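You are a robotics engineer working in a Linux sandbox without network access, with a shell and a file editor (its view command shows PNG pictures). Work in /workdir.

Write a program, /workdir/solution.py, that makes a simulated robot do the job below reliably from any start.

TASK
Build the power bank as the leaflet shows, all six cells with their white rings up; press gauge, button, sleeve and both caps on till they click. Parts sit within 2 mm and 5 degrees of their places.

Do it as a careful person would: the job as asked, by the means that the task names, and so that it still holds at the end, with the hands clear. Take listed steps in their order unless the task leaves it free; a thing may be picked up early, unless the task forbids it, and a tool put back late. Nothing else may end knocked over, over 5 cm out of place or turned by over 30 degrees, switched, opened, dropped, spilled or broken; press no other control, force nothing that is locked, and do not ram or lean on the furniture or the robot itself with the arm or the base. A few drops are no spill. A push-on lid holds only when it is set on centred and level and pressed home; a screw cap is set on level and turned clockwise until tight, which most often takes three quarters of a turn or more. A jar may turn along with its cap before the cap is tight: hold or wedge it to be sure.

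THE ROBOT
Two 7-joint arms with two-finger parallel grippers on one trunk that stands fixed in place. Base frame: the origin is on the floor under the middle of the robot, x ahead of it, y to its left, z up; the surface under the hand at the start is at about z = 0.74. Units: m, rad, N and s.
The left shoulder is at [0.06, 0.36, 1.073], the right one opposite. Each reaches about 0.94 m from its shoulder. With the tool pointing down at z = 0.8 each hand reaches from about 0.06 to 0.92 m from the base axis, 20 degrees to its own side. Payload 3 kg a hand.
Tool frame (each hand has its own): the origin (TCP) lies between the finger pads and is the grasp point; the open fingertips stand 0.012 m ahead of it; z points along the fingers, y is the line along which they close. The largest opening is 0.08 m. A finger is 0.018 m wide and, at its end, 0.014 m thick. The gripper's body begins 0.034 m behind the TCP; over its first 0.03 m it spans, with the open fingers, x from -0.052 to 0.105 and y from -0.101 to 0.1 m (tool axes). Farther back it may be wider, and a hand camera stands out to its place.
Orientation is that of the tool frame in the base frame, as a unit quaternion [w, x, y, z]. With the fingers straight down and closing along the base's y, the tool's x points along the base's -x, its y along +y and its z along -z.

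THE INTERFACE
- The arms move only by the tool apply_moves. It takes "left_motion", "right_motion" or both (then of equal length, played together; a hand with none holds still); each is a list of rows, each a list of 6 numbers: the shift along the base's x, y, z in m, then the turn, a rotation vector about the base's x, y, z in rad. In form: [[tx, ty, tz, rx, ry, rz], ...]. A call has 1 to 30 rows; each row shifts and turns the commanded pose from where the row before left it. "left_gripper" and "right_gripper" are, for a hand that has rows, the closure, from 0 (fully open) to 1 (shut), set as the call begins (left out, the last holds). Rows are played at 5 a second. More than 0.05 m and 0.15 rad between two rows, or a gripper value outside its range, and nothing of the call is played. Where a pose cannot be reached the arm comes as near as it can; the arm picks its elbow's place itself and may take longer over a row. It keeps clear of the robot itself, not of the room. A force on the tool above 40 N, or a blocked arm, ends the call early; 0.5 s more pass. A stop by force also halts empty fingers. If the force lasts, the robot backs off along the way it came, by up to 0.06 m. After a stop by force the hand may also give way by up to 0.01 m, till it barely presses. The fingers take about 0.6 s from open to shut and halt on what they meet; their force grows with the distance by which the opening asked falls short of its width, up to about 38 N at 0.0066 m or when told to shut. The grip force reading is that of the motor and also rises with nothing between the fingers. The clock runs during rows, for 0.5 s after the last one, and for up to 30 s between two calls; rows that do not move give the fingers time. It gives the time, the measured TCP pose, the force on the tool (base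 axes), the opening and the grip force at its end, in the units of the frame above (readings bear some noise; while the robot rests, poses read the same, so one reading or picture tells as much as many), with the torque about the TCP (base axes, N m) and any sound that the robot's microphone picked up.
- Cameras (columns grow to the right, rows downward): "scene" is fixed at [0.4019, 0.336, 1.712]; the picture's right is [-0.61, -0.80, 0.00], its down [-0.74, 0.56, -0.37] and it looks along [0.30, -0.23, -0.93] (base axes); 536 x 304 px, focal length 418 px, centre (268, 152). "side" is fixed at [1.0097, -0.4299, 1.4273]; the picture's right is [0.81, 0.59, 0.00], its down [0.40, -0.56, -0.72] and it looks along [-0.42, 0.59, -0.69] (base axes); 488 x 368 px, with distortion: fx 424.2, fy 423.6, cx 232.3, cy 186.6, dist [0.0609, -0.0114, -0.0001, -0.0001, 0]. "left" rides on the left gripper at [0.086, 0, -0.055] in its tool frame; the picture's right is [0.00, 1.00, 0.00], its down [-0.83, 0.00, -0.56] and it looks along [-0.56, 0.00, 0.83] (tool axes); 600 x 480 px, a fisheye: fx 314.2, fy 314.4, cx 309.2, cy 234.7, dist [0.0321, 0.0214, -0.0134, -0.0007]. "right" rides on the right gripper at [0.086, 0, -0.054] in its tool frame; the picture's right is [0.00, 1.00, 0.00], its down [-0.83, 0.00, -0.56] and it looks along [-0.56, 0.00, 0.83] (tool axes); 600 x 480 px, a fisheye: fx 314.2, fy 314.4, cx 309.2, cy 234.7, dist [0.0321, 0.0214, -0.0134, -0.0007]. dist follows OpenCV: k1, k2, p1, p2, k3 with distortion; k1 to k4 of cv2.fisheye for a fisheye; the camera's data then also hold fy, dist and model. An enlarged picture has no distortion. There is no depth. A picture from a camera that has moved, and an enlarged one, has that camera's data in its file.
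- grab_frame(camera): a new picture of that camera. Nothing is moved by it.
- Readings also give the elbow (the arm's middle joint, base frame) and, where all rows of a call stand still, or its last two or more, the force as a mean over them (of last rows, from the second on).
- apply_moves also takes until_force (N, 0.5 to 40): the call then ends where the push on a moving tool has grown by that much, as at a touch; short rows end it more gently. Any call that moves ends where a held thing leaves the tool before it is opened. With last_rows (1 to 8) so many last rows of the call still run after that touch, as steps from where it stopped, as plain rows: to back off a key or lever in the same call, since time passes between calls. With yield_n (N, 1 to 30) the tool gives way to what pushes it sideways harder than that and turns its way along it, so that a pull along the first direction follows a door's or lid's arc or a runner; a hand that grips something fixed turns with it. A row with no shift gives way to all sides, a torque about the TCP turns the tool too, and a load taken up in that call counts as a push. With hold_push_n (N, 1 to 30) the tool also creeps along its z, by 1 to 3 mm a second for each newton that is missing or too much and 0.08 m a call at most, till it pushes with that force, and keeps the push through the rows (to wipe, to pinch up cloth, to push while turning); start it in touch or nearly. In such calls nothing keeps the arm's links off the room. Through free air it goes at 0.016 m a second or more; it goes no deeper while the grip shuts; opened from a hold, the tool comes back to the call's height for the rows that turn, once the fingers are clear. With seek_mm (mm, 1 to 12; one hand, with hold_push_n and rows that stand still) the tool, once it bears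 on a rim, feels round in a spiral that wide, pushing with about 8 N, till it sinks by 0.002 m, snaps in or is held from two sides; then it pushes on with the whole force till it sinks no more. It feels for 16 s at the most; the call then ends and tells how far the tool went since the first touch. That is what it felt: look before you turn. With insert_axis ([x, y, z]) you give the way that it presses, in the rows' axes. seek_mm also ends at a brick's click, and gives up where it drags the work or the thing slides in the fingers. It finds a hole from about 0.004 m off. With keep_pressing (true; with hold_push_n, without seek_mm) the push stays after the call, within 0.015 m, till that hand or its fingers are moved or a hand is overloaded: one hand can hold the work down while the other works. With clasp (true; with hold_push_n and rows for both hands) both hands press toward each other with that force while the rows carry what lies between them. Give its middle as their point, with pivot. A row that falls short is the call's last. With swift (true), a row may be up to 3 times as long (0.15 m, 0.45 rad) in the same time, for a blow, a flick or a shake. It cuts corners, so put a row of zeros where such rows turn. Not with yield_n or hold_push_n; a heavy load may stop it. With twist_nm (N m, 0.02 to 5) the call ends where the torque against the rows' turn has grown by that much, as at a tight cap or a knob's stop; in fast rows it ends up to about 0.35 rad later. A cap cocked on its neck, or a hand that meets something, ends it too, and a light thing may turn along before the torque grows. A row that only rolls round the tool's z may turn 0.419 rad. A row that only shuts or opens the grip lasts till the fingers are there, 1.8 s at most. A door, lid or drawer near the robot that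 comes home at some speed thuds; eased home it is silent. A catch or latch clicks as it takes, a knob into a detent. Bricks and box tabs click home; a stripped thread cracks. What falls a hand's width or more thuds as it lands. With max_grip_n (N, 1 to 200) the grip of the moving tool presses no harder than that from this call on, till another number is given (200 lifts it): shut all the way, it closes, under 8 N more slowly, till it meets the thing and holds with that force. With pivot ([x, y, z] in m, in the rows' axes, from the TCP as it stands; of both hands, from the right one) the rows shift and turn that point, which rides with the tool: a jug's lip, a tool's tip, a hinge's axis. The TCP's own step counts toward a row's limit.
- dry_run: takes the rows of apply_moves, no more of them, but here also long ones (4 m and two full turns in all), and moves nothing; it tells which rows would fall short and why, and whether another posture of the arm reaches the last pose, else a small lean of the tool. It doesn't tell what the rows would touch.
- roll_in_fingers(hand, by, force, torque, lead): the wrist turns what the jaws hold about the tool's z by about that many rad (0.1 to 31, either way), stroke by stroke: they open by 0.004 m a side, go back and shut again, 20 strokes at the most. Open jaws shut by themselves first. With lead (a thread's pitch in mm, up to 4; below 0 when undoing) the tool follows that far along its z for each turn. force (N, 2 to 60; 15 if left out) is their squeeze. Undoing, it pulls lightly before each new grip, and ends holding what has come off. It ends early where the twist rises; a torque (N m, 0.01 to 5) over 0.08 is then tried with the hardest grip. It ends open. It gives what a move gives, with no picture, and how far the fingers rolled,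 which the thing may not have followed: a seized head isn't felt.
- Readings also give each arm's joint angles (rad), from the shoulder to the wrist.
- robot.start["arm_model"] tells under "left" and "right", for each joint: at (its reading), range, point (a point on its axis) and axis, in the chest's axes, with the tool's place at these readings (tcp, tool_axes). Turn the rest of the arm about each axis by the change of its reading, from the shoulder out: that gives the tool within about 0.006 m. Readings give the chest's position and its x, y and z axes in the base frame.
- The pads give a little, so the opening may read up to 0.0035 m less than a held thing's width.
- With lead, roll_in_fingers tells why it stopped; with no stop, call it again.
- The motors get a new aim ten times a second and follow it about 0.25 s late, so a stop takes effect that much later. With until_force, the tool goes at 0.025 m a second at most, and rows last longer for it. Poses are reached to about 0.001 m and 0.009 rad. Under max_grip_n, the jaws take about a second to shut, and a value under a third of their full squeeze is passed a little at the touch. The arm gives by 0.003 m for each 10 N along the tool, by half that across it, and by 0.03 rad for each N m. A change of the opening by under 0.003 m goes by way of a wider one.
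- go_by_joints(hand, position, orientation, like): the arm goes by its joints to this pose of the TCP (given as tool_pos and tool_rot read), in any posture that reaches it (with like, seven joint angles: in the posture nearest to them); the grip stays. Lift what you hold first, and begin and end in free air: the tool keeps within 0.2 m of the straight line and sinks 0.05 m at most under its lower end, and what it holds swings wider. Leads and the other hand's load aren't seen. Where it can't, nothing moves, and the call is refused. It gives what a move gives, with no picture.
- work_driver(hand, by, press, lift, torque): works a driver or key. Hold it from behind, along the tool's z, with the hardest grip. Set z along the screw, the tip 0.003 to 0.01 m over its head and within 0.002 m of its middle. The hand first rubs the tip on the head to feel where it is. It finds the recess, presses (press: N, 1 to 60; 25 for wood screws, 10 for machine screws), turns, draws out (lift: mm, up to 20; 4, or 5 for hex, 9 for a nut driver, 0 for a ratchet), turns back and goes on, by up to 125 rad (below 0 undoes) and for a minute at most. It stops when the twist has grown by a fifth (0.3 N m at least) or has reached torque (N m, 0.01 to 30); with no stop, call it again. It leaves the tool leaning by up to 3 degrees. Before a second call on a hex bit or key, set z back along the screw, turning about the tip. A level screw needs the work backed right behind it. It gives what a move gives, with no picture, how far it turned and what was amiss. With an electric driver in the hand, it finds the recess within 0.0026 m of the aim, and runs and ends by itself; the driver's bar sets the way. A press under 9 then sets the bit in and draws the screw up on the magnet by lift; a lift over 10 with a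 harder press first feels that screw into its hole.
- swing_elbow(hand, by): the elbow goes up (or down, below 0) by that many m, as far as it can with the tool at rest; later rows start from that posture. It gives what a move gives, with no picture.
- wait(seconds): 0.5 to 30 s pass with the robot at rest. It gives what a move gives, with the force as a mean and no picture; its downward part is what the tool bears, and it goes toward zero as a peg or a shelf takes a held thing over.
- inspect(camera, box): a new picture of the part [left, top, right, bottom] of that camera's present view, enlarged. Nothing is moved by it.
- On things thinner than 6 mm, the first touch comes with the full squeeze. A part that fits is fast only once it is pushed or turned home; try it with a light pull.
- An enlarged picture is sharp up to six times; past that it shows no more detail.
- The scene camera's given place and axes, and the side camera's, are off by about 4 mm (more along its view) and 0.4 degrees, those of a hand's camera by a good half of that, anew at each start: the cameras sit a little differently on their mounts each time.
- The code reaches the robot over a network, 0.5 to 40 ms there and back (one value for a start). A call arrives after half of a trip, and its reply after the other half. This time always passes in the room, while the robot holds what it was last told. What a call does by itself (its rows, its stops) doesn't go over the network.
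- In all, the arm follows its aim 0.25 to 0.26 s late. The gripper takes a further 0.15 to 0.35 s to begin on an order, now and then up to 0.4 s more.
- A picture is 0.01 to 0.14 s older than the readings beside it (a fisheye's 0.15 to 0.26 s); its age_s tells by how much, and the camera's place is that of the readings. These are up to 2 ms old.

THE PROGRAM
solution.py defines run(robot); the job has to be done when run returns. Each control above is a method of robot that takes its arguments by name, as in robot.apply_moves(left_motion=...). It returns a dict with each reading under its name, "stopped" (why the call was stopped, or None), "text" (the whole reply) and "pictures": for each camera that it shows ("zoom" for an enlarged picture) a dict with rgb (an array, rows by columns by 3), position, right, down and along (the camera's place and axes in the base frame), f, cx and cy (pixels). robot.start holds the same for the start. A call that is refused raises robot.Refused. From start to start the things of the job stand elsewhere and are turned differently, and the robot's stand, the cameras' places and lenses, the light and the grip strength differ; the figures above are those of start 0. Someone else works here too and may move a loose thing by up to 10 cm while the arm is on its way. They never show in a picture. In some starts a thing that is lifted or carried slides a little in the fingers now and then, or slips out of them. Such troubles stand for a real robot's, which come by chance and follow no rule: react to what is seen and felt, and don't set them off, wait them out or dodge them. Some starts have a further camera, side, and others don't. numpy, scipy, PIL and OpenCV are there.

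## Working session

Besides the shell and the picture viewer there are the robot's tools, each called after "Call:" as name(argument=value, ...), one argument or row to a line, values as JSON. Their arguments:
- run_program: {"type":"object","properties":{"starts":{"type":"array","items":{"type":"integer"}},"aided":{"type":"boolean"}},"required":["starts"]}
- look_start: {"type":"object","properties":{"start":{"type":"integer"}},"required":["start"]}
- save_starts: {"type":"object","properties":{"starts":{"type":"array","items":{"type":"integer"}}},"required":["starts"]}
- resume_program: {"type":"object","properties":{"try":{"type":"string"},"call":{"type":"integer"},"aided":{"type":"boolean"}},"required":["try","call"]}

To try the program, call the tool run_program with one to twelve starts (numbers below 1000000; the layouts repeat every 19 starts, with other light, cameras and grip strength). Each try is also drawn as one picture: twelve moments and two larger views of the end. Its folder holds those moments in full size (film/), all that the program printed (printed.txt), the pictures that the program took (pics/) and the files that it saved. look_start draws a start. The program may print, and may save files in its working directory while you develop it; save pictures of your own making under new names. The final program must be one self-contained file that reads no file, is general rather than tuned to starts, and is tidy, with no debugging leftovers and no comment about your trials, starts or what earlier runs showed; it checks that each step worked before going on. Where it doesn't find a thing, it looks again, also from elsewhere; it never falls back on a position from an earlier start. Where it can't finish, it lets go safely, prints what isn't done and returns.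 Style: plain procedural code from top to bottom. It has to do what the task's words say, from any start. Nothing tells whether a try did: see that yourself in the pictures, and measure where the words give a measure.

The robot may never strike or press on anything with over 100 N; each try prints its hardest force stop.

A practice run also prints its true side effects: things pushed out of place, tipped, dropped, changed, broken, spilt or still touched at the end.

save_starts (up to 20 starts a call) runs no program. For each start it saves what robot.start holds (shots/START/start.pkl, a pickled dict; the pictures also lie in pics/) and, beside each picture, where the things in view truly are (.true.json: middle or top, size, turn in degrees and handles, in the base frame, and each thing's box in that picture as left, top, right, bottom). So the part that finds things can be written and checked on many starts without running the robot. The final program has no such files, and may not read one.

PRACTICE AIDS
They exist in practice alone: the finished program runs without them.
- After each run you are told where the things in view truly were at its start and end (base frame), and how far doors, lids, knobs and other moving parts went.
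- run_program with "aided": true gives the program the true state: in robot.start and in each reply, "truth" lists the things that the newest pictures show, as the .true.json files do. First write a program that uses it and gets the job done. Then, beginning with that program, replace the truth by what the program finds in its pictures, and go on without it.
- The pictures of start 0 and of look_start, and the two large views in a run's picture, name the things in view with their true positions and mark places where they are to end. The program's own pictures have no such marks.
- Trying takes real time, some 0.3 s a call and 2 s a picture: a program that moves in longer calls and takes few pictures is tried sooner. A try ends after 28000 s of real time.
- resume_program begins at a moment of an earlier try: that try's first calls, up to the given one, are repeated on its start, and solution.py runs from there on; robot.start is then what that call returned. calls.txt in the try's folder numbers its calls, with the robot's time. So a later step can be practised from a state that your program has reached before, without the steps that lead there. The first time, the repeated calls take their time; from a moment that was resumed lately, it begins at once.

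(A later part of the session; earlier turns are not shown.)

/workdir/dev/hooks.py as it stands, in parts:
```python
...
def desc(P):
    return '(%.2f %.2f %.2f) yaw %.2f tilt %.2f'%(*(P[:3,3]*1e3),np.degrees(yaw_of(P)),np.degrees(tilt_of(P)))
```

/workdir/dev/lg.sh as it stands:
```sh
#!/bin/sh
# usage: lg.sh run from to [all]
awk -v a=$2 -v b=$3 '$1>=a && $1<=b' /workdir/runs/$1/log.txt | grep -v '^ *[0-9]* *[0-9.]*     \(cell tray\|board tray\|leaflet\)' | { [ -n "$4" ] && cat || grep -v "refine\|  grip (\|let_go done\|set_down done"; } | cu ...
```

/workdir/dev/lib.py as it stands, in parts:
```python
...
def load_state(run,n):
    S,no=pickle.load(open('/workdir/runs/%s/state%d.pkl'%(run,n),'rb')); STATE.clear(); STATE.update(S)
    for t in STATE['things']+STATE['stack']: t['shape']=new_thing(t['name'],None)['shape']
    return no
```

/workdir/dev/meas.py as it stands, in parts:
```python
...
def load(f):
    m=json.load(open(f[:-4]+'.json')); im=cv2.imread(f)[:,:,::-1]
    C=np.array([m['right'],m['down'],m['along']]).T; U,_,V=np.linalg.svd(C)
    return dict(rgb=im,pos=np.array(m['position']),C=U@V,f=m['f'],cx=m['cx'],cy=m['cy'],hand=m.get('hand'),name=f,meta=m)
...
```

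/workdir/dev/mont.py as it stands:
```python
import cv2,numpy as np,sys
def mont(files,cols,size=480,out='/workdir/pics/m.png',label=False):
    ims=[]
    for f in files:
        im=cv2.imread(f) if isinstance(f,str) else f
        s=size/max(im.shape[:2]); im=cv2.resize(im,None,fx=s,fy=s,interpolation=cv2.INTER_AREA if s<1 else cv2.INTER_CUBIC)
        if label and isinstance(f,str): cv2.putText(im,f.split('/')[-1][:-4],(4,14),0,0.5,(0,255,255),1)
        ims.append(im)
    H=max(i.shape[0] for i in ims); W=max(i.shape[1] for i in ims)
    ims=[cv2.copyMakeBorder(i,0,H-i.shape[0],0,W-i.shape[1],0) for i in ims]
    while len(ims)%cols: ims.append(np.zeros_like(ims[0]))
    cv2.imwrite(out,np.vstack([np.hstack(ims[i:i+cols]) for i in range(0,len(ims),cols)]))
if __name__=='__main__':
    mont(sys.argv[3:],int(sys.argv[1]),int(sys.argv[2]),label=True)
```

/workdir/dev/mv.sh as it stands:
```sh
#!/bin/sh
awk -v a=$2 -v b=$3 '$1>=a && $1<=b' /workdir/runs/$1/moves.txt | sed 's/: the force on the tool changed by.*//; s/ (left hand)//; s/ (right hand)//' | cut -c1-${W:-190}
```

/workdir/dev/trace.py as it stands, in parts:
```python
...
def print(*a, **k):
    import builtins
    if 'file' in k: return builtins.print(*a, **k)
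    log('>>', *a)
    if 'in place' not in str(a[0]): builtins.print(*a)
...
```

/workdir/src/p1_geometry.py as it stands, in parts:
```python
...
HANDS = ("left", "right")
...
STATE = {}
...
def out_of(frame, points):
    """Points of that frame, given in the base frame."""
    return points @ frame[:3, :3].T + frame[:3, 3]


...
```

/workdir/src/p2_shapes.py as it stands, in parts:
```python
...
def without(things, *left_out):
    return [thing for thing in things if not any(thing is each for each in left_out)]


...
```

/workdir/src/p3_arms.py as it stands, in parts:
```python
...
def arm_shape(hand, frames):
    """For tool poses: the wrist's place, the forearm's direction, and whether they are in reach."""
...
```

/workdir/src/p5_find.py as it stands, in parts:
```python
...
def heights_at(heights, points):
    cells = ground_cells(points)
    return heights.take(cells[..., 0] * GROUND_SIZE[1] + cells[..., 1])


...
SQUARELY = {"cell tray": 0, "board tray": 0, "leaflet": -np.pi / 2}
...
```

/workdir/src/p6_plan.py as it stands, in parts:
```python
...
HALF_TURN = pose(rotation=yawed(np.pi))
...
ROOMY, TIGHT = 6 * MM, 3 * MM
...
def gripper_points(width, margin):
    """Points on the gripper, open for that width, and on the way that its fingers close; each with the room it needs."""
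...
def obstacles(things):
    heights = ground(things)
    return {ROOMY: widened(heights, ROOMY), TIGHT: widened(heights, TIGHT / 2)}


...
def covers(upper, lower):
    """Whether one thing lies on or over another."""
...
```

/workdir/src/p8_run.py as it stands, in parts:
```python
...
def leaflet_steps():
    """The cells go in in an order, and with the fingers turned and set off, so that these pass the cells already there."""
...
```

```bash
cd /workdir; dev/lg.sh 022_start8 90 104 all | cut -c1-200; dev/mv.sh 022_start8 96 109; dev/lg.sh 022_start8 164 188 all| cut -c1-200; dev/mv.sh 022_start8 172 188; dev/mv.sh 022_start8 40 45;  dev/mv.sh 022_start8 81 86; dev/mv.sh 022_start9 56 61; dev/mv.sh 022_start3 37 41
```

```text
  90  160.1     refine blue+gauge+button [88, 90]  s=0.63 n=1686 (612.07 -100.05 744.92) yaw 150.14 tilt 0.21
  90  160.1     refine button [88, 90] STEADY s=0.55 n=676 (623.71 -79.85 749.75) yaw -119.85 tilt 0.22
  90  160.1     refine button [88, 90] ASKEW s=0.57 n=675 (623.66 -79.95 749.84) yaw -119.95 tilt 1.07
  90  160.1   SITS_RIGHT button (623.71 -79.85 749.75) yaw -119.85 tilt 0.22 err [-0.3  1.1  0.1] yaw 9.2 T0 flat True 0.9s
  90  160.1 INSERT button (623.71 -79.85 749.75) yaw -119.85 tilt 0.22 err [-0.3  1.1  0.1] yaw 9.2 T0 flat  1.8s
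  90  160.1 >> The button is in place.
  90  160.1 ==== STEP 16 dust cap real 250
  90  160.1 PLAN dust cap : dust cap left stage cost 1.0 from (710.28 141.79 740.00) yaw 115.55 tilt 0.00 to (678.75 -8.25 745.00) yaw 60.00 tilt 0.00 w 4 m 0.006 tool (711.30 139.66 763.93)
  92  166.2   refine dust cap [92] NEAR s=0.97 n=251 (709.59 141.86 739.51) yaw 115.73 tilt 0.08
  92  166.2   refine dust cap [92] LEVEL s=0.97 n=263 (709.58 141.83 740.00) yaw 115.88 tilt 0.00
  94  169.3   refine dust cap [92, 94] LOOSE s=0.79 n=477 (709.67 141.81 739.96) yaw 115.58 tilt 0.17
  94  169.3   refine dust cap [92, 94] LEVEL s=0.80 n=498 (709.64 141.76 740.00) yaw 115.71 tilt 0.00
  94  169.3 EXAMINE dust cap (709.64 141.76 740.00) yaw 115.71 tilt 0.00  flat  0.6s
  94  169.3 PLAN dust cap : dust cap left stage cost 1.0 from (709.64 141.76 740.00) yaw 115.71 tilt 0.00 to (678.75 -8.25 745.00) yaw 60.00 tilt 0.00 w 4 m 0.006 tool (710.66 139.63 763.93)
  96  175.0   refine dust cap [92, 94, 96] NEAR s=0.78 n=742 (709.66 141.89 739.77) yaw 115.84 tilt 0.35
  96  175.0   refine dust cap [92, 94, 96] LEVEL s=0.75 n=742 (709.64 141.87 739.99) yaw 115.68 tilt 0.00
  96  175.0   refine dust cap [96] STEADY s=0.87 n=244 (709.68 142.05 739.96) yaw 115.86 tilt 0.01
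 101  182.5 TAKE dust cap (709.90 141.58 752.26) yaw 115.79 tilt 0.22  flat  0.4s
 103  186.0     refine dust cap [103] IN_GRIP s=0.58 n=51 (677.98 -6.23 766.44) yaw 59.95 tilt 0.08
 103  186.0     refine dust cap [103] SLID s=0.76 n=50 (676.51 -8.73 770.94) yaw 59.75 tilt 24.05
 103  186.0   grip (-7.50 0.06 18.37) yaw -179.64 tilt 46.56
 104  188.9   TROUBLE in set_down the left arm was stopped: stopped in row 11 (left hand): the force on the tool changed by as much as was asked; the commanded pose now lies on the row's lin
 104  188.9 set_down done 
 104  188.9 >> Trouble with the dust cap: the left arm was stopped: stopped in row 11 (left hand): the force on the tool changed by as much as was asked; the commanded pose now lies on the r
  97  177.2 l move<take 7 (710.10 140.80 764.90) yaw -64.17 tilt 22.37 F [ 0.1 -0.2 -0.2] gap 15.7/0 
  98  178.2 l settle<take 2 (710.20 140.80 764.10) yaw -64.17 tilt 22.37 F [-0.7 -0.6 -0.2] gap 15.7/0 
  99  179.1 l settle<take 2 (710.80 140.20 763.80) yaw -64.17 tilt 22.37 F [0.6 0.5 0.1] gap 15.7/0 
 100  181.0 l take 5 (710.40 139.60 764.20) yaw -64.01 tilt 22.55 F [0.8 0.5 1. ] gap 2.8/41 
 101  182.5 l move<take 5 (710.90 139.30 776.50) yaw -64.17 tilt 22.46 F [ 0.5  0.4 -0.5] gap 2.8/41 
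 102  186.0 l move<travel<set_down 14 (675.90 -10.00 790.50) yaw -120.02 tilt 22.58 F [-0.4 -0.7  0.1] gap 2.8/41 
 104  188.9 l move<set_down 12 (675.30 -14.10 768.20) yaw -119.61 tilt 46.49 F [0.1 0.  2. ] gap 2.8/41 stopped in row 11
 105  190.4 l move<free_hand<clear_hands 5 (676.80 -13.40 782.50) yaw -119.78 tilt 46.47 F [-0.5 -0.9  0.8] gap 2.8/41 
 106  197.5 l move<travel<set_down<free_hand 30 (679.00 -1.00 784.10) yaw 35.02 tilt 24.40 F [ 1.1 -0.3 -1.4] gap 2.8/41 
 107  201.0 l move<travel<set_down<free_hand 14 (679.50 2.40 782.60) yaw 90.62 tilt 46.49 F [-0.1 -0.9 -0.4] gap 2.8/41 
 109  203.4 l move<set_down<free_hand<clear_hands 9 (679.00 -1.00 768.30) yaw 90.18 tilt 46.90 F [0.4 0.2 1. ] gap 2.8/41 stopped in row 9
 164  270.9 SURVEY 36s 20
 164  270.9     blue (612.20 -100.38 744.92) yaw 149.80 tilt 0.21 0.79
 164  270.9     gauge (612.24 -100.37 746.57) yaw 149.68 tilt 0.21 0.48
 164  270.9     button (623.96 -80.25 749.76) yaw -120.19 tilt 0.22 0.92
 164  270.9     sleeve (751.70 -213.93 740.01) yaw 75.05 tilt 0.01 0.98
 164  270.9     cell (696.77 189.42 740.01) yaw 56.12 tilt 0.00 1.03
 164  270.9     cell (575.12 140.48 741.42) yaw -6.59 tilt 0.47 0.99
 164  270.9     cell (627.94 510.18 740.00) yaw 5.05 tilt 0.01 0.93
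 164  270.9     cell (669.55 434.94 744.99) yaw 9.24 tilt 0.00 0.93
 164  270.9     cell (721.54 228.05 745.02) yaw -5.60 tilt 0.00 0.90
 164  270.9     cell (787.45 398.87 745.01) yaw -3.62 tilt 0.00 0.89
 164  270.9     red (790.27 519.48 740.00) yaw 8.99 tilt 0.00 1.17
 164  270.9     yellow (623.82 40.84 755.63) yaw 92.03 tilt 0.36 1.23
 164  270.9     green (785.61 255.00 754.03) yaw 90.05 tilt 0.00 0.83
 164  270.9     grey (737.49 322.82 745.02) yaw 95.06 tilt 0.00 0.71
 164  270.9     foot (807.45 150.07 740.00) yaw 109.39 tilt 0.00 0.57
 164  270.9     top cap (701.02 -85.70 746.18) yaw -35.58 tilt 1.62 0.51
 164  270.9     dust cap (680.09 -13.92 745.01) yaw 84.25 tilt 0.00 0.32
 164  270.9 ==== STEP 16 dust cap real 475
 164  270.9 PLAN dust cap : dust cap left seat cost -0.1 from (680.09 -13.92 745.01) yaw 84.25 tilt 0.00 to (600.65 -120.26 751.15) yaw -30.20 tilt 0.21 w 12 m 0.006 tool (680.09 -13.92 767.
 166  306.9   refine dust cap [166] NEAR s=0.77 n=252 (680.02 -13.72 744.11) yaw 90.22 tilt 0.59
 166  306.9   refine dust cap [166] LEVEL s=0.73 n=252 (679.85 -13.82 745.00) yaw 90.18 tilt 0.00
 168  310.1   refine dust cap [166, 168] LOOSE s=0.43 n=504 (683.05 -12.88 746.61) yaw 91.60 tilt 24.13
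 168  310.1   refine dust cap [166, 168] LEVEL s=0.55 n=495 (679.97 -13.79 745.01) yaw 90.43 tilt 0.00
 168  310.1   choose dust cap (679.70 -13.67 745.65) yaw -89.39 tilt 0.94
 168  310.1   refine dust cap [166, 168] LOOSE s=0.58 n=494 (679.72 -13.65 745.69) yaw -88.63 tilt 0.94
 168  310.1   refine dust cap [166, 168] LEVEL s=0.54 n=494 (679.97 -13.78 745.01) yaw -89.58 tilt 0.00
 168  310.1 EXAMINE dust cap (679.97 -13.78 745.01) yaw -89.58 tilt 0.00  flat  7.5s
 168  310.1 PLAN dust cap : dust cap left seat cost -0.1 from (679.97 -13.78 745.01) yaw -89.58 tilt 0.00 to (600.65 -120.26 751.15) yaw 149.80 tilt 0.21 w 12 m 0.006 tool (679.97 -13.78 767
 170  320.6   refine dust cap [166, 168, 170] NEAR s=0.58 n=723 (679.74 -13.76 744.98) yaw -89.86 tilt 1.03
 170  320.6   refine dust cap [166, 168, 170] LEVEL s=0.56 n=723 (679.97 -13.74 745.01) yaw -89.57 tilt 0.00
 170  320.6   refine dust cap [170] STEADY s=0.59 n=228 (679.97 -13.72 745.01) yaw -89.23 tilt 0.01
 174  327.5 TAKE dust cap (679.27 -13.17 756.61) yaw -88.97 tilt 0.34  flat  0.5s
 176  332.2       refine dust cap [176] IN_GRIP s=0.30 n=103 (588.31 -140.56 851.37) yaw 149.78 tilt 3.05
 176  332.2       refine dust cap [176] SLID s=0.34 n=103 (587.59 -141.98 849.79) yaw 149.53 tilt 0.94
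 176  332.2     grip (0.37 0.02 22.56) yaw 90.36 tilt 2.72
 177  332.2     refine blue+gauge+button [177] LEVEL s=0.73 n=1024 (612.22 -100.10 744.92) yaw 150.29 tilt 0.21
 180  335.9       refine dust cap [180] IN_GRIP s=0.37 n=106 (601.91 -116.65 763.88) yaw 149.88 tilt 3.98
 180  335.9       refine dust cap [180] SLID s=0.28 n=157 (599.94 -120.92 756.77) yaw 150.21 tilt 22.17
 180  335.9     grip (0.88 -0.34 22.99) yaw 90.84 tilt 1.61
 180  335.9     refine blue [180] STEADY s=0.64 n=262 (612.10 -99.65 744.99) yaw 150.30 tilt 0.23
 180  335.9   AIM dust cap (601.91 -116.65 763.88) yaw 149.88 tilt 3.98  flat  0.9s
 183  342.7     ## heard: snap
 183  342.7   feel_in done 
 185  345.9   let_go done 
 188  348.2     refine blue+gauge+button+dust cap [186, 188]  s=0.66 n=2261 (612.28 -99.84 744.99) yaw 150.39 tilt 0.23
 188  348.2     refine dust cap [186, 188] STEADY s=0.49 n=472 (600.91 -119.86 751.28) yaw 149.91 tilt 0.23
 188  348.2     refine dust cap [186, 188] ASKEW s=0.50 n=472 (600.89 -119.77 751.35) yaw 149.79 tilt 0.55
 188  348.2   SITS_RIGHT dust cap (600.91 -119.86 751.28) yaw 149.91 tilt 0.23  flat True 0.9s
 188  348.2 INSERT dust cap (600.91 -119.86 751.28) yaw 149.91 tilt 0.23  flat  2.1s
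 188  348.2 >> The dust cap is in place.
 172  324.1 l settle<take 2 (680.10 -13.60 767.80) yaw 1.03 tilt 0.36 F [-0.7  0.1  0.4] gap 23.7/0 
 173  326.0 l take 5 (680.10 -13.70 767.90) yaw 1.03 tilt 0.36 F [-0.1  0.2  0.1] gap 10.8/41 
 174  327.5 l move<take 5 (679.40 -13.30 779.50) yaw 1.03 tilt 0.36 F [ 0.2  0.7 -0.1] gap 10.8/41 
 175  332.2 l move<travel<go_over<aim 20 (587.70 -141.70 873.90) yaw -119.90 tilt 0.36 F [ 0.1  0.4 -0.2] gap 10.8/41 
 178  334.8 l move<travel<aim<insert 8 (600.90 -119.70 786.50) yaw -119.33 tilt 2.54 F [-0.3  0.1 -0.1] gap 10.8/41 
 179  335.9 l move<aim<insert 3 (600.90 -119.70 786.60) yaw -119.33 tilt 2.54 F [ 0.4  0.1 -0.8] gap 10.8/41 
 181  337.4 l feel_in<insert 3 (602.90 -119.40 782.30) yaw -118.82 tilt 1.44 F [ 0.2  0.  -0.6] gap 10.8/41 
 182  340.0 l lower<feel_in<insert 15 (600.80 -120.40 775.90) yaw -118.82 tilt 1.44 F [-0.8  0.8  0.6] gap 10.8/41 stopped in row 10
 183  342.7 l lower<feel_in<insert 9 (600.70 -120.70 774.90) yaw -118.82 tilt 1.28 F [ 0.1 -0.5  0.9] gap 10.8/41 heard: snap | stopped in row 9
 184  344.6 l let_go<insert 5 (600.90 -120.80 774.40) yaw -118.82 tilt 1.28 F [-0.2 -0.2  0.2] gap 17.8/0 
 185  345.9 l move<let_go<insert 4 (600.40 -121.90 790.60) yaw -118.82 tilt 1.28 F [0.2 0.3 0. ] gap 17.8/0 
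 187  348.2 l move<travel<go_over<sits_right 8 (573.90 -167.80 854.50) yaw -118.82 tilt 1.28 F [-0.8  0.2  0.8] gap 17.8/0 
  40   75.8 r move<travel<aim<insert 9 (613.10 -104.20 769.60) yaw 59.49 tilt 0.72 F [ 0.3 -0.9 -0.1] gap 24.5/41 
  41   76.9 r move<aim<insert 3 (610.70 -103.50 771.50) yaw 59.08 tilt 0.92 F [ 0.2 -0.1  0.1] gap 24.5/41 
  43   78.4 r feel_in<insert 3 (611.20 -103.10 767.20) yaw 59.08 tilt 0.92 F [-0.1 -0.6  0.4] gap 24.5/41 
  44   80.5 r lower<feel_in<insert 10 (611.20 -103.00 763.90) yaw 59.08 tilt 0.92 F [-0.4  0.2  1. ] gap 24.5/41 heard: snap | stopped in row 8
  45   82.4 r let_go<insert 5 (611.10 -103.00 764.00) yaw 58.67 tilt 0.83 F [-0.2 -0.6  0.4] gap 31.6/0 
  81  149.5 l move<travel<aim<insert 9 (625.00 -82.50 775.90) yaw -120.77 tilt 0.80 F [-0.1 -0.3  0.2] gap 8.6/41 
  82  150.7 l move<aim<insert 3 (624.90 -82.60 775.90) yaw -120.77 tilt 1.28 F [ 0.2 -1.  -0.6] gap 8.6/41 
  84  152.1 l feel_in<insert 3 (624.90 -81.50 770.90) yaw -120.25 tilt 1.40 F [-0.1 -0.3 -0.5] gap 8.6/40 
  85  154.6 l lower<feel_in<insert 10 (623.90 -80.40 766.50) yaw -120.25 tilt 1.40 F [-0.5  0.2 -0.1] gap 8.6/41 heard: snap
  86  156.5 l let_go<insert 5 (623.90 -80.40 766.50) yaw -120.25 tilt 1.40 F [0.8 0.6 0.4] gap 15.7/0 
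  57  123.8 l move<aim<insert 19 (788.00 167.00 834.50) yaw -29.55 tilt 0.46 F [ 0.3  0.3 -0.4] gap 51.8/38 
  59  125.4 l feel_in<insert 3 (786.80 167.80 830.40) yaw -29.55 tilt 0.77 F [-0.5  0.1 -1.6] gap 51.8/38 
  60  128.9 l lower<feel_in<insert 15 (786.20 167.10 823.00) yaw -29.55 tilt 0.77 F [ 0.5 -1.4  0.3] gap 51.8/38 heard: snap | stopped in row 15
  61  130.9 l let_go<insert 5 (786.30 167.10 823.10) yaw -29.55 tilt 0.77 F [ 0.  -0.5  0.2] gap 57.9/0 
  37   70.8 l move<aim<insert 19 (739.90 -0.20 839.30) yaw 0.00 tilt 0.26 F [-0.5 -0.5 -0.6] gap 51.9/22 
  39   72.3 l feel_in<insert 3 (740.10 -0.40 834.20) yaw 0.00 tilt 0.26 F [-0.5  0.8 -0.6] gap 51.9/22 
  40   75.5 l lower<feel_in<insert 14 (740.00 -0.60 827.50) yaw 0.00 tilt 0.26 F [ 1.4 -0.3  0. ] gap 51.9/22 heard: snap | stopped in row 13
  41   77.4 l let_go<insert 5 (740.00 -0.60 827.50) yaw 0.00 tilt 0.26 F [ 1.  -0.4  0.3] gap 58.1/0 
```

```bash
cd /workdir && grep -rl "dry_run" runs/*/calls.txt dev/*.py 2>/dev/null | head; grep -rh -A6 "dry" runs/*/printed.txt 2>/dev/null | head -30; cat > dev/g2.py <<'E'
exec(open('/workdir/dev/lib.py').read())
no=load_state('020_start11',370); step=leaflet_steps()[no]
for t in STATE['things']: print(t['name'],desc(t['pose']))
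th=[t for t in STATE['things'] if t['name']=='yellow'][0]
print([e['name'] for e in STATE['things'] if e is not th and e['name'] not in SQUARELY and covers(e,th)])
maps=obstacles(without(STATE['things'],th))
for g in step['grips']:
    for gg in (g['tool'],g['tool']@HALF_TURN):
        fr=(th['pose']@gg)[None]; pts=gripper_points(g['width'],TIGHT)
        placed=out_of(fr[0],pts[:,:3]); h=placed[:,2]-pts[:,3]-heights_at(maps[TIGHT],placed)
        print(g['width'],[bool(arm_shape(hd,fr)[2][0]) for hd in HANDS],h.min()*1e3,pts[h.argmin()]*1e3,placed[h.argmin()]*1e3)
E
python3 dev/g2.py
```

```text
runs/005_start2/calls.txt
dev/e3.py
foot (604.00 112.81 740.56) yaw 90.03 tilt 0.11
cell tray (710.03 345.78 740.00) yaw -0.87 tilt 0.00
board tray (710.39 -29.94 740.00) yaw 0.03 tilt 0.01
leaflet (953.64 149.71 868.57) yaw -89.78 tilt 59.00
sleeve (756.52 -58.95 745.00) yaw 103.92 tilt 0.01
cell (603.83 123.24 747.30) yaw 90.08 tilt 0.18
cell (625.15 123.10 747.21) yaw 45.02 tilt 0.21
cell (625.27 102.61 747.25) yaw 0.08 tilt 0.14
cell (603.59 102.71 747.34) yaw -89.94 tilt 0.14
cell (582.86 102.30 747.29) yaw -179.94 tilt 0.16
cell (582.86 123.15 747.13) yaw 135.02 tilt 0.17
red (603.94 112.98 804.13) yaw 90.12 tilt 0.14
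blue (611.01 199.36 743.97) yaw -148.02 tilt 4.15
yellow (635.80 45.28 757.25) yaw 90.14 tilt 0.69
green (604.16 112.59 743.72) yaw 89.92 tilt 0.10
button (759.18 -135.14 744.78) yaw 14.63 tilt 0.00
grey (604.10 112.96 745.64) yaw 90.07 tilt 0.14
top cap (779.85 40.64 747.43) yaw -89.82 tilt 0.87
gauge (753.45 -193.51 739.96) yaw 134.58 tilt 4.75
dust cap (636.26 -83.21 744.98) yaw 158.57 tilt 0.00
[]
0.043000000000000003 [True, True] -41.859059175466726 [-10.5 -44.5  -8.    5. ] [625.14  89.53 776.94]
0.043000000000000003 [True, True] -41.859059175466726 [10.5 44.5 -8.   5. ] [625.14  89.53 776.94]
0.064 [False, True] -5.868796405491095 [-44.  18. -44.   5.] [617.55  88.59 812.91]
0.064 [True, False] -3.808680401777176 [ 49.14 -18.   -46.     5.  ] [617.53  93.71 814.97]
0.043000000000000003 [True, True] -40.6591453068752 [-10.5 -44.5  -8.    5. ] [625.13  89.51 778.14]
0.043000000000000003 [True, True] -40.6591453068752 [10.5 44.5 -8.   5. ] [625.13  89.51 778.14]
0.064 [False, True] -4.668882536899566 [-44.  18. -44.   5.] [617.55  88.57 814.11]
0.064 [True, False] -2.608766533185647 [ 49.14 -18.   -46.     5.  ] [617.53  93.69 816.17]
```

```bash
cd /workdir && cat dev/e3.py; cat runs/005_start2/printed.txt | cut -c1-400 | head -40; ls /tmp/found*.pkl | wc -l; nproc; free -g | head -2
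```

```text
def run(robot):
    np.set_printoptions(suppress=True,linewidth=200)
    init(robot); h='left'; rng=np.random.default_rng(0); Z=[0]*6
    p0,R0=pose(h); C={'c':np.r_[p0,0,0,0]}; f=open('log.txt','w')
    def go(rows,tag,**k):
        r=call(h,rows,**k); C['c']=C['c']+np.sum(rows,0)
        q,Q=pose(h); e=(np.r_[q,Rot.from_matrix(Q@DOWN.T).as_rotvec()]-C['c'])*1e3
        print(tag,e.round(1),(np.array(r['left_joint angles'])*1e3).round().astype(int),r['time'],file=f); return e*1e-3
    d=np.r_[0.68,0.1,0.9,0,0,0]-C['c']; go([d/8]*8,'go')
    for k in range(4): go([Z],'rest')
    for k in range(14): go([[0,0,0,0,0,0.0015]],'yaw+')
    for k in range(10): go([[0,0,0,0,0,-0.0015]],'yaw-')
    for k in range(14): go([[0.0001,0.00018,0,0,0,0]],'lat+')
    for k in range(10): go([[-0.0001,-0.00018,0,0,0,0]],'lat-')
    for k in range(12): go([[0,0,-0.00025,0,0,0]],'z-')
    for a in (np.array([0,0,0.006,0,0,0]),np.array([0.005,0.005,0.005,0.02,0.02,0.04])):
      for k in range(8):
        o=np.r_[0.0002,0.0002,0.0002,0.001,0.001,0.001]*(k>2)
        go([a+o,Z,-a/2,-a/2,Z],'rep')
    print(robot.dry_run(left_motion=[[0.3,0,0,0,0,0]]),file=f)
    print(robot.dry_run(left_motion=[[0.03,0,0,0,0,0.3]])['text'],file=f)
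    print(robot.dry_run(left_motion=[[0.0,0,0,0,0,1.0]]*3)['text'],file=f)
    f.close()
19
2
               total        used        free      shared  buff/cache   available
Mem:               3           0           3           0           0           3
```

```bash
cd /workdir && tail -8 runs/005_start2/log.txt | cut -c1-900; python3 - <<'E'
import pickle
d=pickle.load(open('/workdir/shots/0/start.pkl','rb'))
import pprint; pprint.pprint(d['arm_model']['left'],width=200)
E
```

```text
rep [ 0.  -0.8  1.1 -0.  -2.  -0. ] [ 272  579  141 1702 -106  873  471] 68.3
rep [ 0.2 -0.1  1.2 -1.   1.  -1. ] [ 271  581  141 1696 -103  881  468] 69.8
rep [ 0.8 -0.3  0.4  2.  -0.  -2. ] [ 274  585  138 1691 -106  885  471] 71.3
rep [ 0.2 -0.2  0.7  5.   5.  -3. ] [ 276  586  138 1686 -106  895  469] 72.8
rep [ 0.1 -0.3  1.2  4.  -2.   4. ] [ 278  581  134 1695 -108  885  478] 74.4
{'stopped': None, 'text': 'left hand would fall short: row 1 (row 1: the arm is stretched; short by 0.163 m and 0.0 rad; no clear posture reaches the last pose from here)', 'left hand would fall short': 'row 1 (row 1: the arm is stretched; short by 0.163 m and 0.0 rad; no clear posture reaches the last pose from here)', 'pictures': {}}
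every row is in reach
left hand would fall short: row 3 (row 3: the arm would meet the other arm; short by 0.0 m and 0.995 rad; another posture of the arm reaches the last pose)
{'at': [0.0281, -0.27018, 0.07295, 2.59164, 0.0267, 0.81961, 0.08029],
 'axis': [[0.0, 0.0, -1.0], [0.0281, 0.9996, 0.0], [0.2668, -0.0075, -0.9637], [0.0983, 0.995, 0.0195], [-0.7286, 0.0586, 0.6825], [0.0802, 0.9968, 0.0], [-0.0001, 0.0, 1.0]],
 'point': [[0.06, 0.36, 0.0], [0.06, 0.36, 0.0], [-0.0243, 0.3624, 0.3045], [0.0548, 0.3541, 0.3265], [0.3905, 0.3249, 0.1247], [0.3905, 0.3249, 0.1247], [0.4782, 0.3178, 0.0177]],
 'range': [[-2.86234, 2.86234], [-1.72788, 1.72788], [-2.86234, 2.86234], [0.10472, 3.03687], [-2.86234, 2.86234], [-0.57596, 3.12414], [-3.64774, 2.07694]],
 'slides': [False, False, False, False, False, False, False],
 'tcp': [0.4782, 0.3178, -0.0823],
 'tool_axes': [[-1.0, 0.0, -0.0001], [0.0, 1.0, 0.0], [0.0001, 0.0, -1.0]]}
```

```bash
cd /workdir && W=230 dev/lg.sh 020_start18 574 632 | cut -c6-; ls runs/020_start18/v | grep jpg | sed -n '/^05[789]/p;/^06[01]/p' | tr '\n' ' '
```

```text
 922.4   SITS_RIGHT top cap (754.27 134.39 820.31) yaw 61.07 tilt 0.24 err [ 1.3 -0.6 -0.2] yaw 0.1 T0  True 1.8s
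 922.4 INSERT top cap (754.27 134.39 820.31) yaw 61.07 tilt 0.24 err [ 1.3 -0.6 -0.2] yaw 0.1 T0   3.8s
 922.4 >> The top cap is in place.
 922.4 ==== STEP 16 dust cap real 2036
 922.4 PLAN dust cap : dust cap left stage cost 1.0 from (582.26 63.39 748.09) yaw -113.34 tilt 117.66 to (614.45 -102.70 751.00) yaw 150.00 tilt 90.00 w 19 m 0.006 tool (571.28 68.21 754.22) yaw -23.63 tilt 5.17 1.7s
 933.1   choose dust cap (583.09 63.23 749.46) yaw -114.44 tilt 117.35
 933.1 EXAMINE dust cap (583.08 63.21 749.52) yaw -114.77 tilt 117.50    6.4s
 933.1 PLAN dust cap : dust cap left stage cost 1.0 from (583.08 63.21 749.52) yaw -114.77 tilt 117.50 to (614.45 -102.70 751.00) yaw 150.00 tilt 90.00 w 19 m 0.006 tool (572.10 67.97 755.69) yaw -23.75 tilt 5.04 1.6s
 951.9 TAKE dust cap (583.00 63.37 760.83) yaw -114.71 tilt 117.01    0.4s
 964.4 PLAN dust cap : dust cap left stage cost 0.6 from (614.09 -102.99 751.00) yaw 150.00 tilt 90.00 to (626.20 -99.55 751.00) yaw -120.00 tilt 90.00 w 12 m 0.006 tool (623.59 -86.54 760.50) yaw -120.00 tilt 0.00 2.6s
 973.0   choose dust cap (614.80 -101.91 750.35) yaw 149.93 tilt 90.43
 973.0 EXAMINE dust cap (614.68 -102.04 750.99) yaw 150.55 tilt 90.00  flat  7.2s
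 973.0 PLAN dust cap : dust cap left stage cost 0.6 from (614.68 -102.04 750.99) yaw 150.55 tilt 90.00 to (626.20 -99.55 751.00) yaw -120.00 tilt 90.00 w 12 m 0.006 tool (624.03 -85.50 760.49) yaw -119.45 tilt 0.00 2.6s
 994.6 TAKE dust cap (614.84 -102.48 762.85) yaw 150.60 tilt 90.93    0.5s
1006.0 PLAN dust cap : dust cap left stage cost 1.6 from (627.02 -98.68 751.00) yaw -120.00 tilt 90.00 to (626.20 -99.55 751.00) yaw -120.00 tilt 90.00 w 12 m 0.003 tool (610.56 -89.18 760.50) yaw -30.00 tilt 0.00 2.9s
1015.0   choose dust cap (626.68 -98.12 749.71) yaw -121.49 tilt 89.64
1015.0 EXAMINE dust cap (626.55 -98.09 751.00) yaw -120.15 tilt 90.00  flat  6.9s
1015.0 PLAN dust cap : dust cap left stage cost 1.6 from (626.55 -98.09 751.00) yaw -120.15 tilt 90.00 to (626.20 -99.55 751.00) yaw -120.00 tilt 90.00 w 12 m 0.003 tool (610.12 -88.55 760.50) yaw -30.15 tilt 0.00 2.8s
1035.5 TAKE dust cap (626.74 -97.52 761.66) yaw -119.71 tilt 89.99  flat  0.5s
1045.0 PLAN dust cap : dust cap left stage cost 0.6 from (625.89 -100.30 751.00) yaw -120.00 tilt 90.00 to (626.20 -99.55 751.00) yaw -120.00 tilt 90.00 w 12 m 0.006 tool (609.44 -90.80 760.50) yaw -30.00 tilt 0.00 3.0s
0572_sits_right_topcap.jpg 0574_sits_right_topcap.jpg 0576_examine_dustcap.jpg 0578_examine_dustcap.jpg 0580_take_dustcap.jpg 0587_examine_dustcap.jpg 0594_examine_dustcap.jpg 0596_examine_dustcap.jpg 0598_take_dustcap.jpg 0606_examine_dustcap.jpg 0613_examine_dustcap.jpg 0615_examine_dustcap.jpg 0617_take_dustcap.jpg 
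```

```bash
cd /workdir && dev/lg.sh 020_start18 533 538 all | cut -c6-170; dev/lg.sh 020_start1 306 311 all | cut -c6-170; for s in 18 3 8 1 9 11 17 5; do grep -B1 -A1 "SLID" runs/020_start$s/log.txt | awk -v s=$s '/IN_GRIP/{split($0,a,"s=");k=substr(a[2],1,4)} /SLID/{split($0,a,"s="); v=substr(a[2],1,4); if (v-k>0.07) print s,k,$0}' | cut -c1-150; done
```

```text
 844.6 TAKE top cap (736.80 2.87 756.48) yaw -128.41 tilt 0.15 err [ 0.8  0.9 -1. ] yaw 0.6 T0 flat  0.6s
 851.1       refine top cap [537] IN_GRIP s=0.40 n=249 (771.29 174.07 918.34) yaw 59.87 tilt 3.42
 851.1       refine top cap [537] SLID s=0.62 n=250 (771.60 174.37 919.38) yaw 59.98 tilt 0.26
 851.1     grip (-1.82 0.01 14.81) yaw 0.60 tilt 0.37
 851.1     TROUBLE in aim the top cap has slid in the fingers
 851.1   AIM top cap (771.60 174.37 919.38) yaw 59.98 tilt 0.26 err [ 0.6 -0.6 -0.1] yaw -0.0 T0 flat  0.4s
 851.1   TROUBLE in insert the top cap has slid in the fingers
 851.1 INSERT top cap (771.60 174.37 919.38) yaw 59.98 tilt 0.26 err [ 0.6 -0.6 -0.1] yaw -0.0 T0 flat  0.4s
 851.1 >> Trouble with the top cap: the top cap has slid in the fingers.
 539.4 TAKE cell (555.40 125.33 751.66) yaw -23.18 tilt 0.21 err [ 1.4  0.2 11.1] yaw 58.8 T0 flat  0.3s
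 542.9       refine cell [310] IN_GRIP s=0.39 n=135 (669.58 -56.75 821.44) yaw -0.78 tilt 0.53
 542.9       refine cell [310] SLID s=0.70 n=149 (669.64 -56.81 809.64) yaw -0.77 tilt 0.41
 542.9     grip (1.70 -0.41 72.23) yaw -0.00 tilt 0.26
 542.9     TROUBLE in aim the cell has slid in the fingers
 542.9   AIM cell (669.64 -56.81 809.64) yaw -0.77 tilt 0.41 err [0.6 0.4 0.1] yaw 58.2 T1 flat  0.2s
 542.9   TROUBLE in insert the cell has slid in the fingers
 542.9 INSERT cell (669.64 -56.81 809.64) yaw -0.77 tilt 0.41 err [0.6 0.4 0.1] yaw 58.2 T1 flat  0.3s
 542.9 >> Trouble with the cell: the cell has slid in the fingers.
18 0.27  444  673.0     refine button [444] SLID s=0.60 n=150 (617.82 -96.06 763.64) yaw -120.64 tilt 13.17
18 0.40  537  851.1       refine top cap [537] SLID s=0.62 n=250 (771.60 174.37 919.38) yaw 59.98 tilt 0.26
18 0.13  944 1680.8     refine dust cap [944] SLID s=0.42 n=81 (619.68 -103.48 772.34) yaw -178.68 tilt 90.35
18 0.25 1386 2551.3     refine dust cap [1386] SLID s=0.34 n=182 (614.19 -104.92 767.43) yaw 149.84 tilt 74.79
3 0.17  306  544.3       refine cell [306] SLID s=0.48 n=131 (730.90 -23.95 821.45) yaw -14.66 tilt 23.18
3 0.26  329  588.0       refine cell [329] SLID s=0.57 n=89 (733.68 -15.39 772.23) yaw -13.39 tilt 3.42
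1 0.39  310  542.9       refine cell [310] SLID s=0.70 n=149 (669.64 -56.81 809.64) yaw -0.77 tilt 0.41
1 0.69  897 1688.6     refine cell [897] SLID s=0.77 n=76 (699.77 34.27 767.29) yaw 120.10 tilt 5.11
1 0.37  996 1853.9       refine blue [996] SLID s=0.51 n=156 (691.51 -59.85 923.71) yaw 89.33 tilt 2.17
11 0.29   64  106.1     refine foot [64] SLID s=0.42 n=303 (609.75 116.54 759.07) yaw 90.21 tilt 0.53
```

```bash
cd /workdir && for s in 18 3 8 1 9 11 17 5; do echo "== $s"; grep -B2 "SITS_RIGHT" runs/020_start$s/log.txt | awk '/STEADY/{split($0,a,"s=");k=substr(a[2],1,4)} /ASKEW/{split($0,a,"s=");v=substr(a[2],1,4)} /SITS_RIGHT/{printf "%s %s/%s%s; ", substr($4,1,4),k,v,($0~/False/)?" FALSE":""}'; echo; done
```

```text
== 18
gree 0.32/0.59 FALSE; gree 0.46/0.74 FALSE; gree 0.47/0.62; grey 0.42/0.51; cell 0.53/0.70; cell 0.73/0.75; cell 0.80/0.81; cell 0.63/0.76; cell 0.59/0.61; cell 0.67/0.69; red 0.52/0.53; yell 0.79/0.79; blue 0.62/0.62; gaug 0.69/0.87; butt 0.44/0.47; slee 0.64/0.66; top 0.47/0.66; 
== 3
gree 0.55/0.77; grey 0.49/0.67; cell 0.68/0.76; cell 0.65/0.66; cell 0.43/0.40; cell 0.51/0.51; cell 0.66/0.71; cell 0.48/0.56; red 0.52/0.56; yell 0.50/0.52; blue 0.60/0.63; gaug 0.55/0.70; butt 0.45/0.49; slee 0.44/0.49; top 0.27/0.74 FALSE; dust 0.39/0.71 FALSE; 
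== 8
gree 0.55/0.62; grey 0.50/0.67; cell 0.81/0.86; cell 0.73/0.75; cell 0.61/0.61; cell 0.60/0.63; cell 0.64/0.65; cell 0.66/0.68; red 0.49/0.63; yell 0.69/0.73; blue 0.67/0.69; gaug 0.64/0.76; butt 0.38/0.31; slee 0.43/0.47; top 0.25/0.79 FALSE; dust 0.11/0.37 FALSE; 
== 1
gree 0.57/0.68; grey 0.36/0.67; cell 0.49/0.58; cell 0.69/0.75; cell 0.64/0.68; cell 0.43/0.53; cell 0.49/0.51; cell 0.44/0.52; red 0.65/0.64; yell 0.64/0.66; blue 0.56/0.58; gaug 0.69/0.84; butt 0.47/0.51; 
== 9
gree 0.53/0.54; grey 0.31/0.48; cell 0.56/0.65; cell 0.64/0.70; cell 0.53/0.63; cell 0.61/0.68; cell 0.59/0.63; cell 0.70/0.72; red 0.75/0.79; yell 0.69/0.72; blue 0.61/0.66; 
== 11
gree 0.54/0.72; grey 0.42/0.59; cell 0.74/0.77; cell 0.58/0.61; cell 0.72/0.74; cell 0.63/0.66; cell 0.61/0.63; cell 0.65/0.68; red 0.50/0.62; 
== 17
gree 0.36/0.49; grey 0.53/0.71; cell 0.55/0.58; cell 0.78/0.79; cell 0.52/0.55; cell 0.66/0.75; cell 0.48/0.48; 
== 5
gree 0.59/0.77; grey 0.29/0.53; cell 0.53/0.62; cell 0.61/0.65; cell 0.76/0.76; cell 0.43/0.50; cell 0.56/0.59; cell 0.50/0.50; red 0.53/0.55; yell 0.52/0.75; blue 0.49/0.61; gaug 0.60/0.79; butt 0.38/0.43; slee 0.47/0.53; top 0.39/0.74; dust 0.42/0.60; 
```

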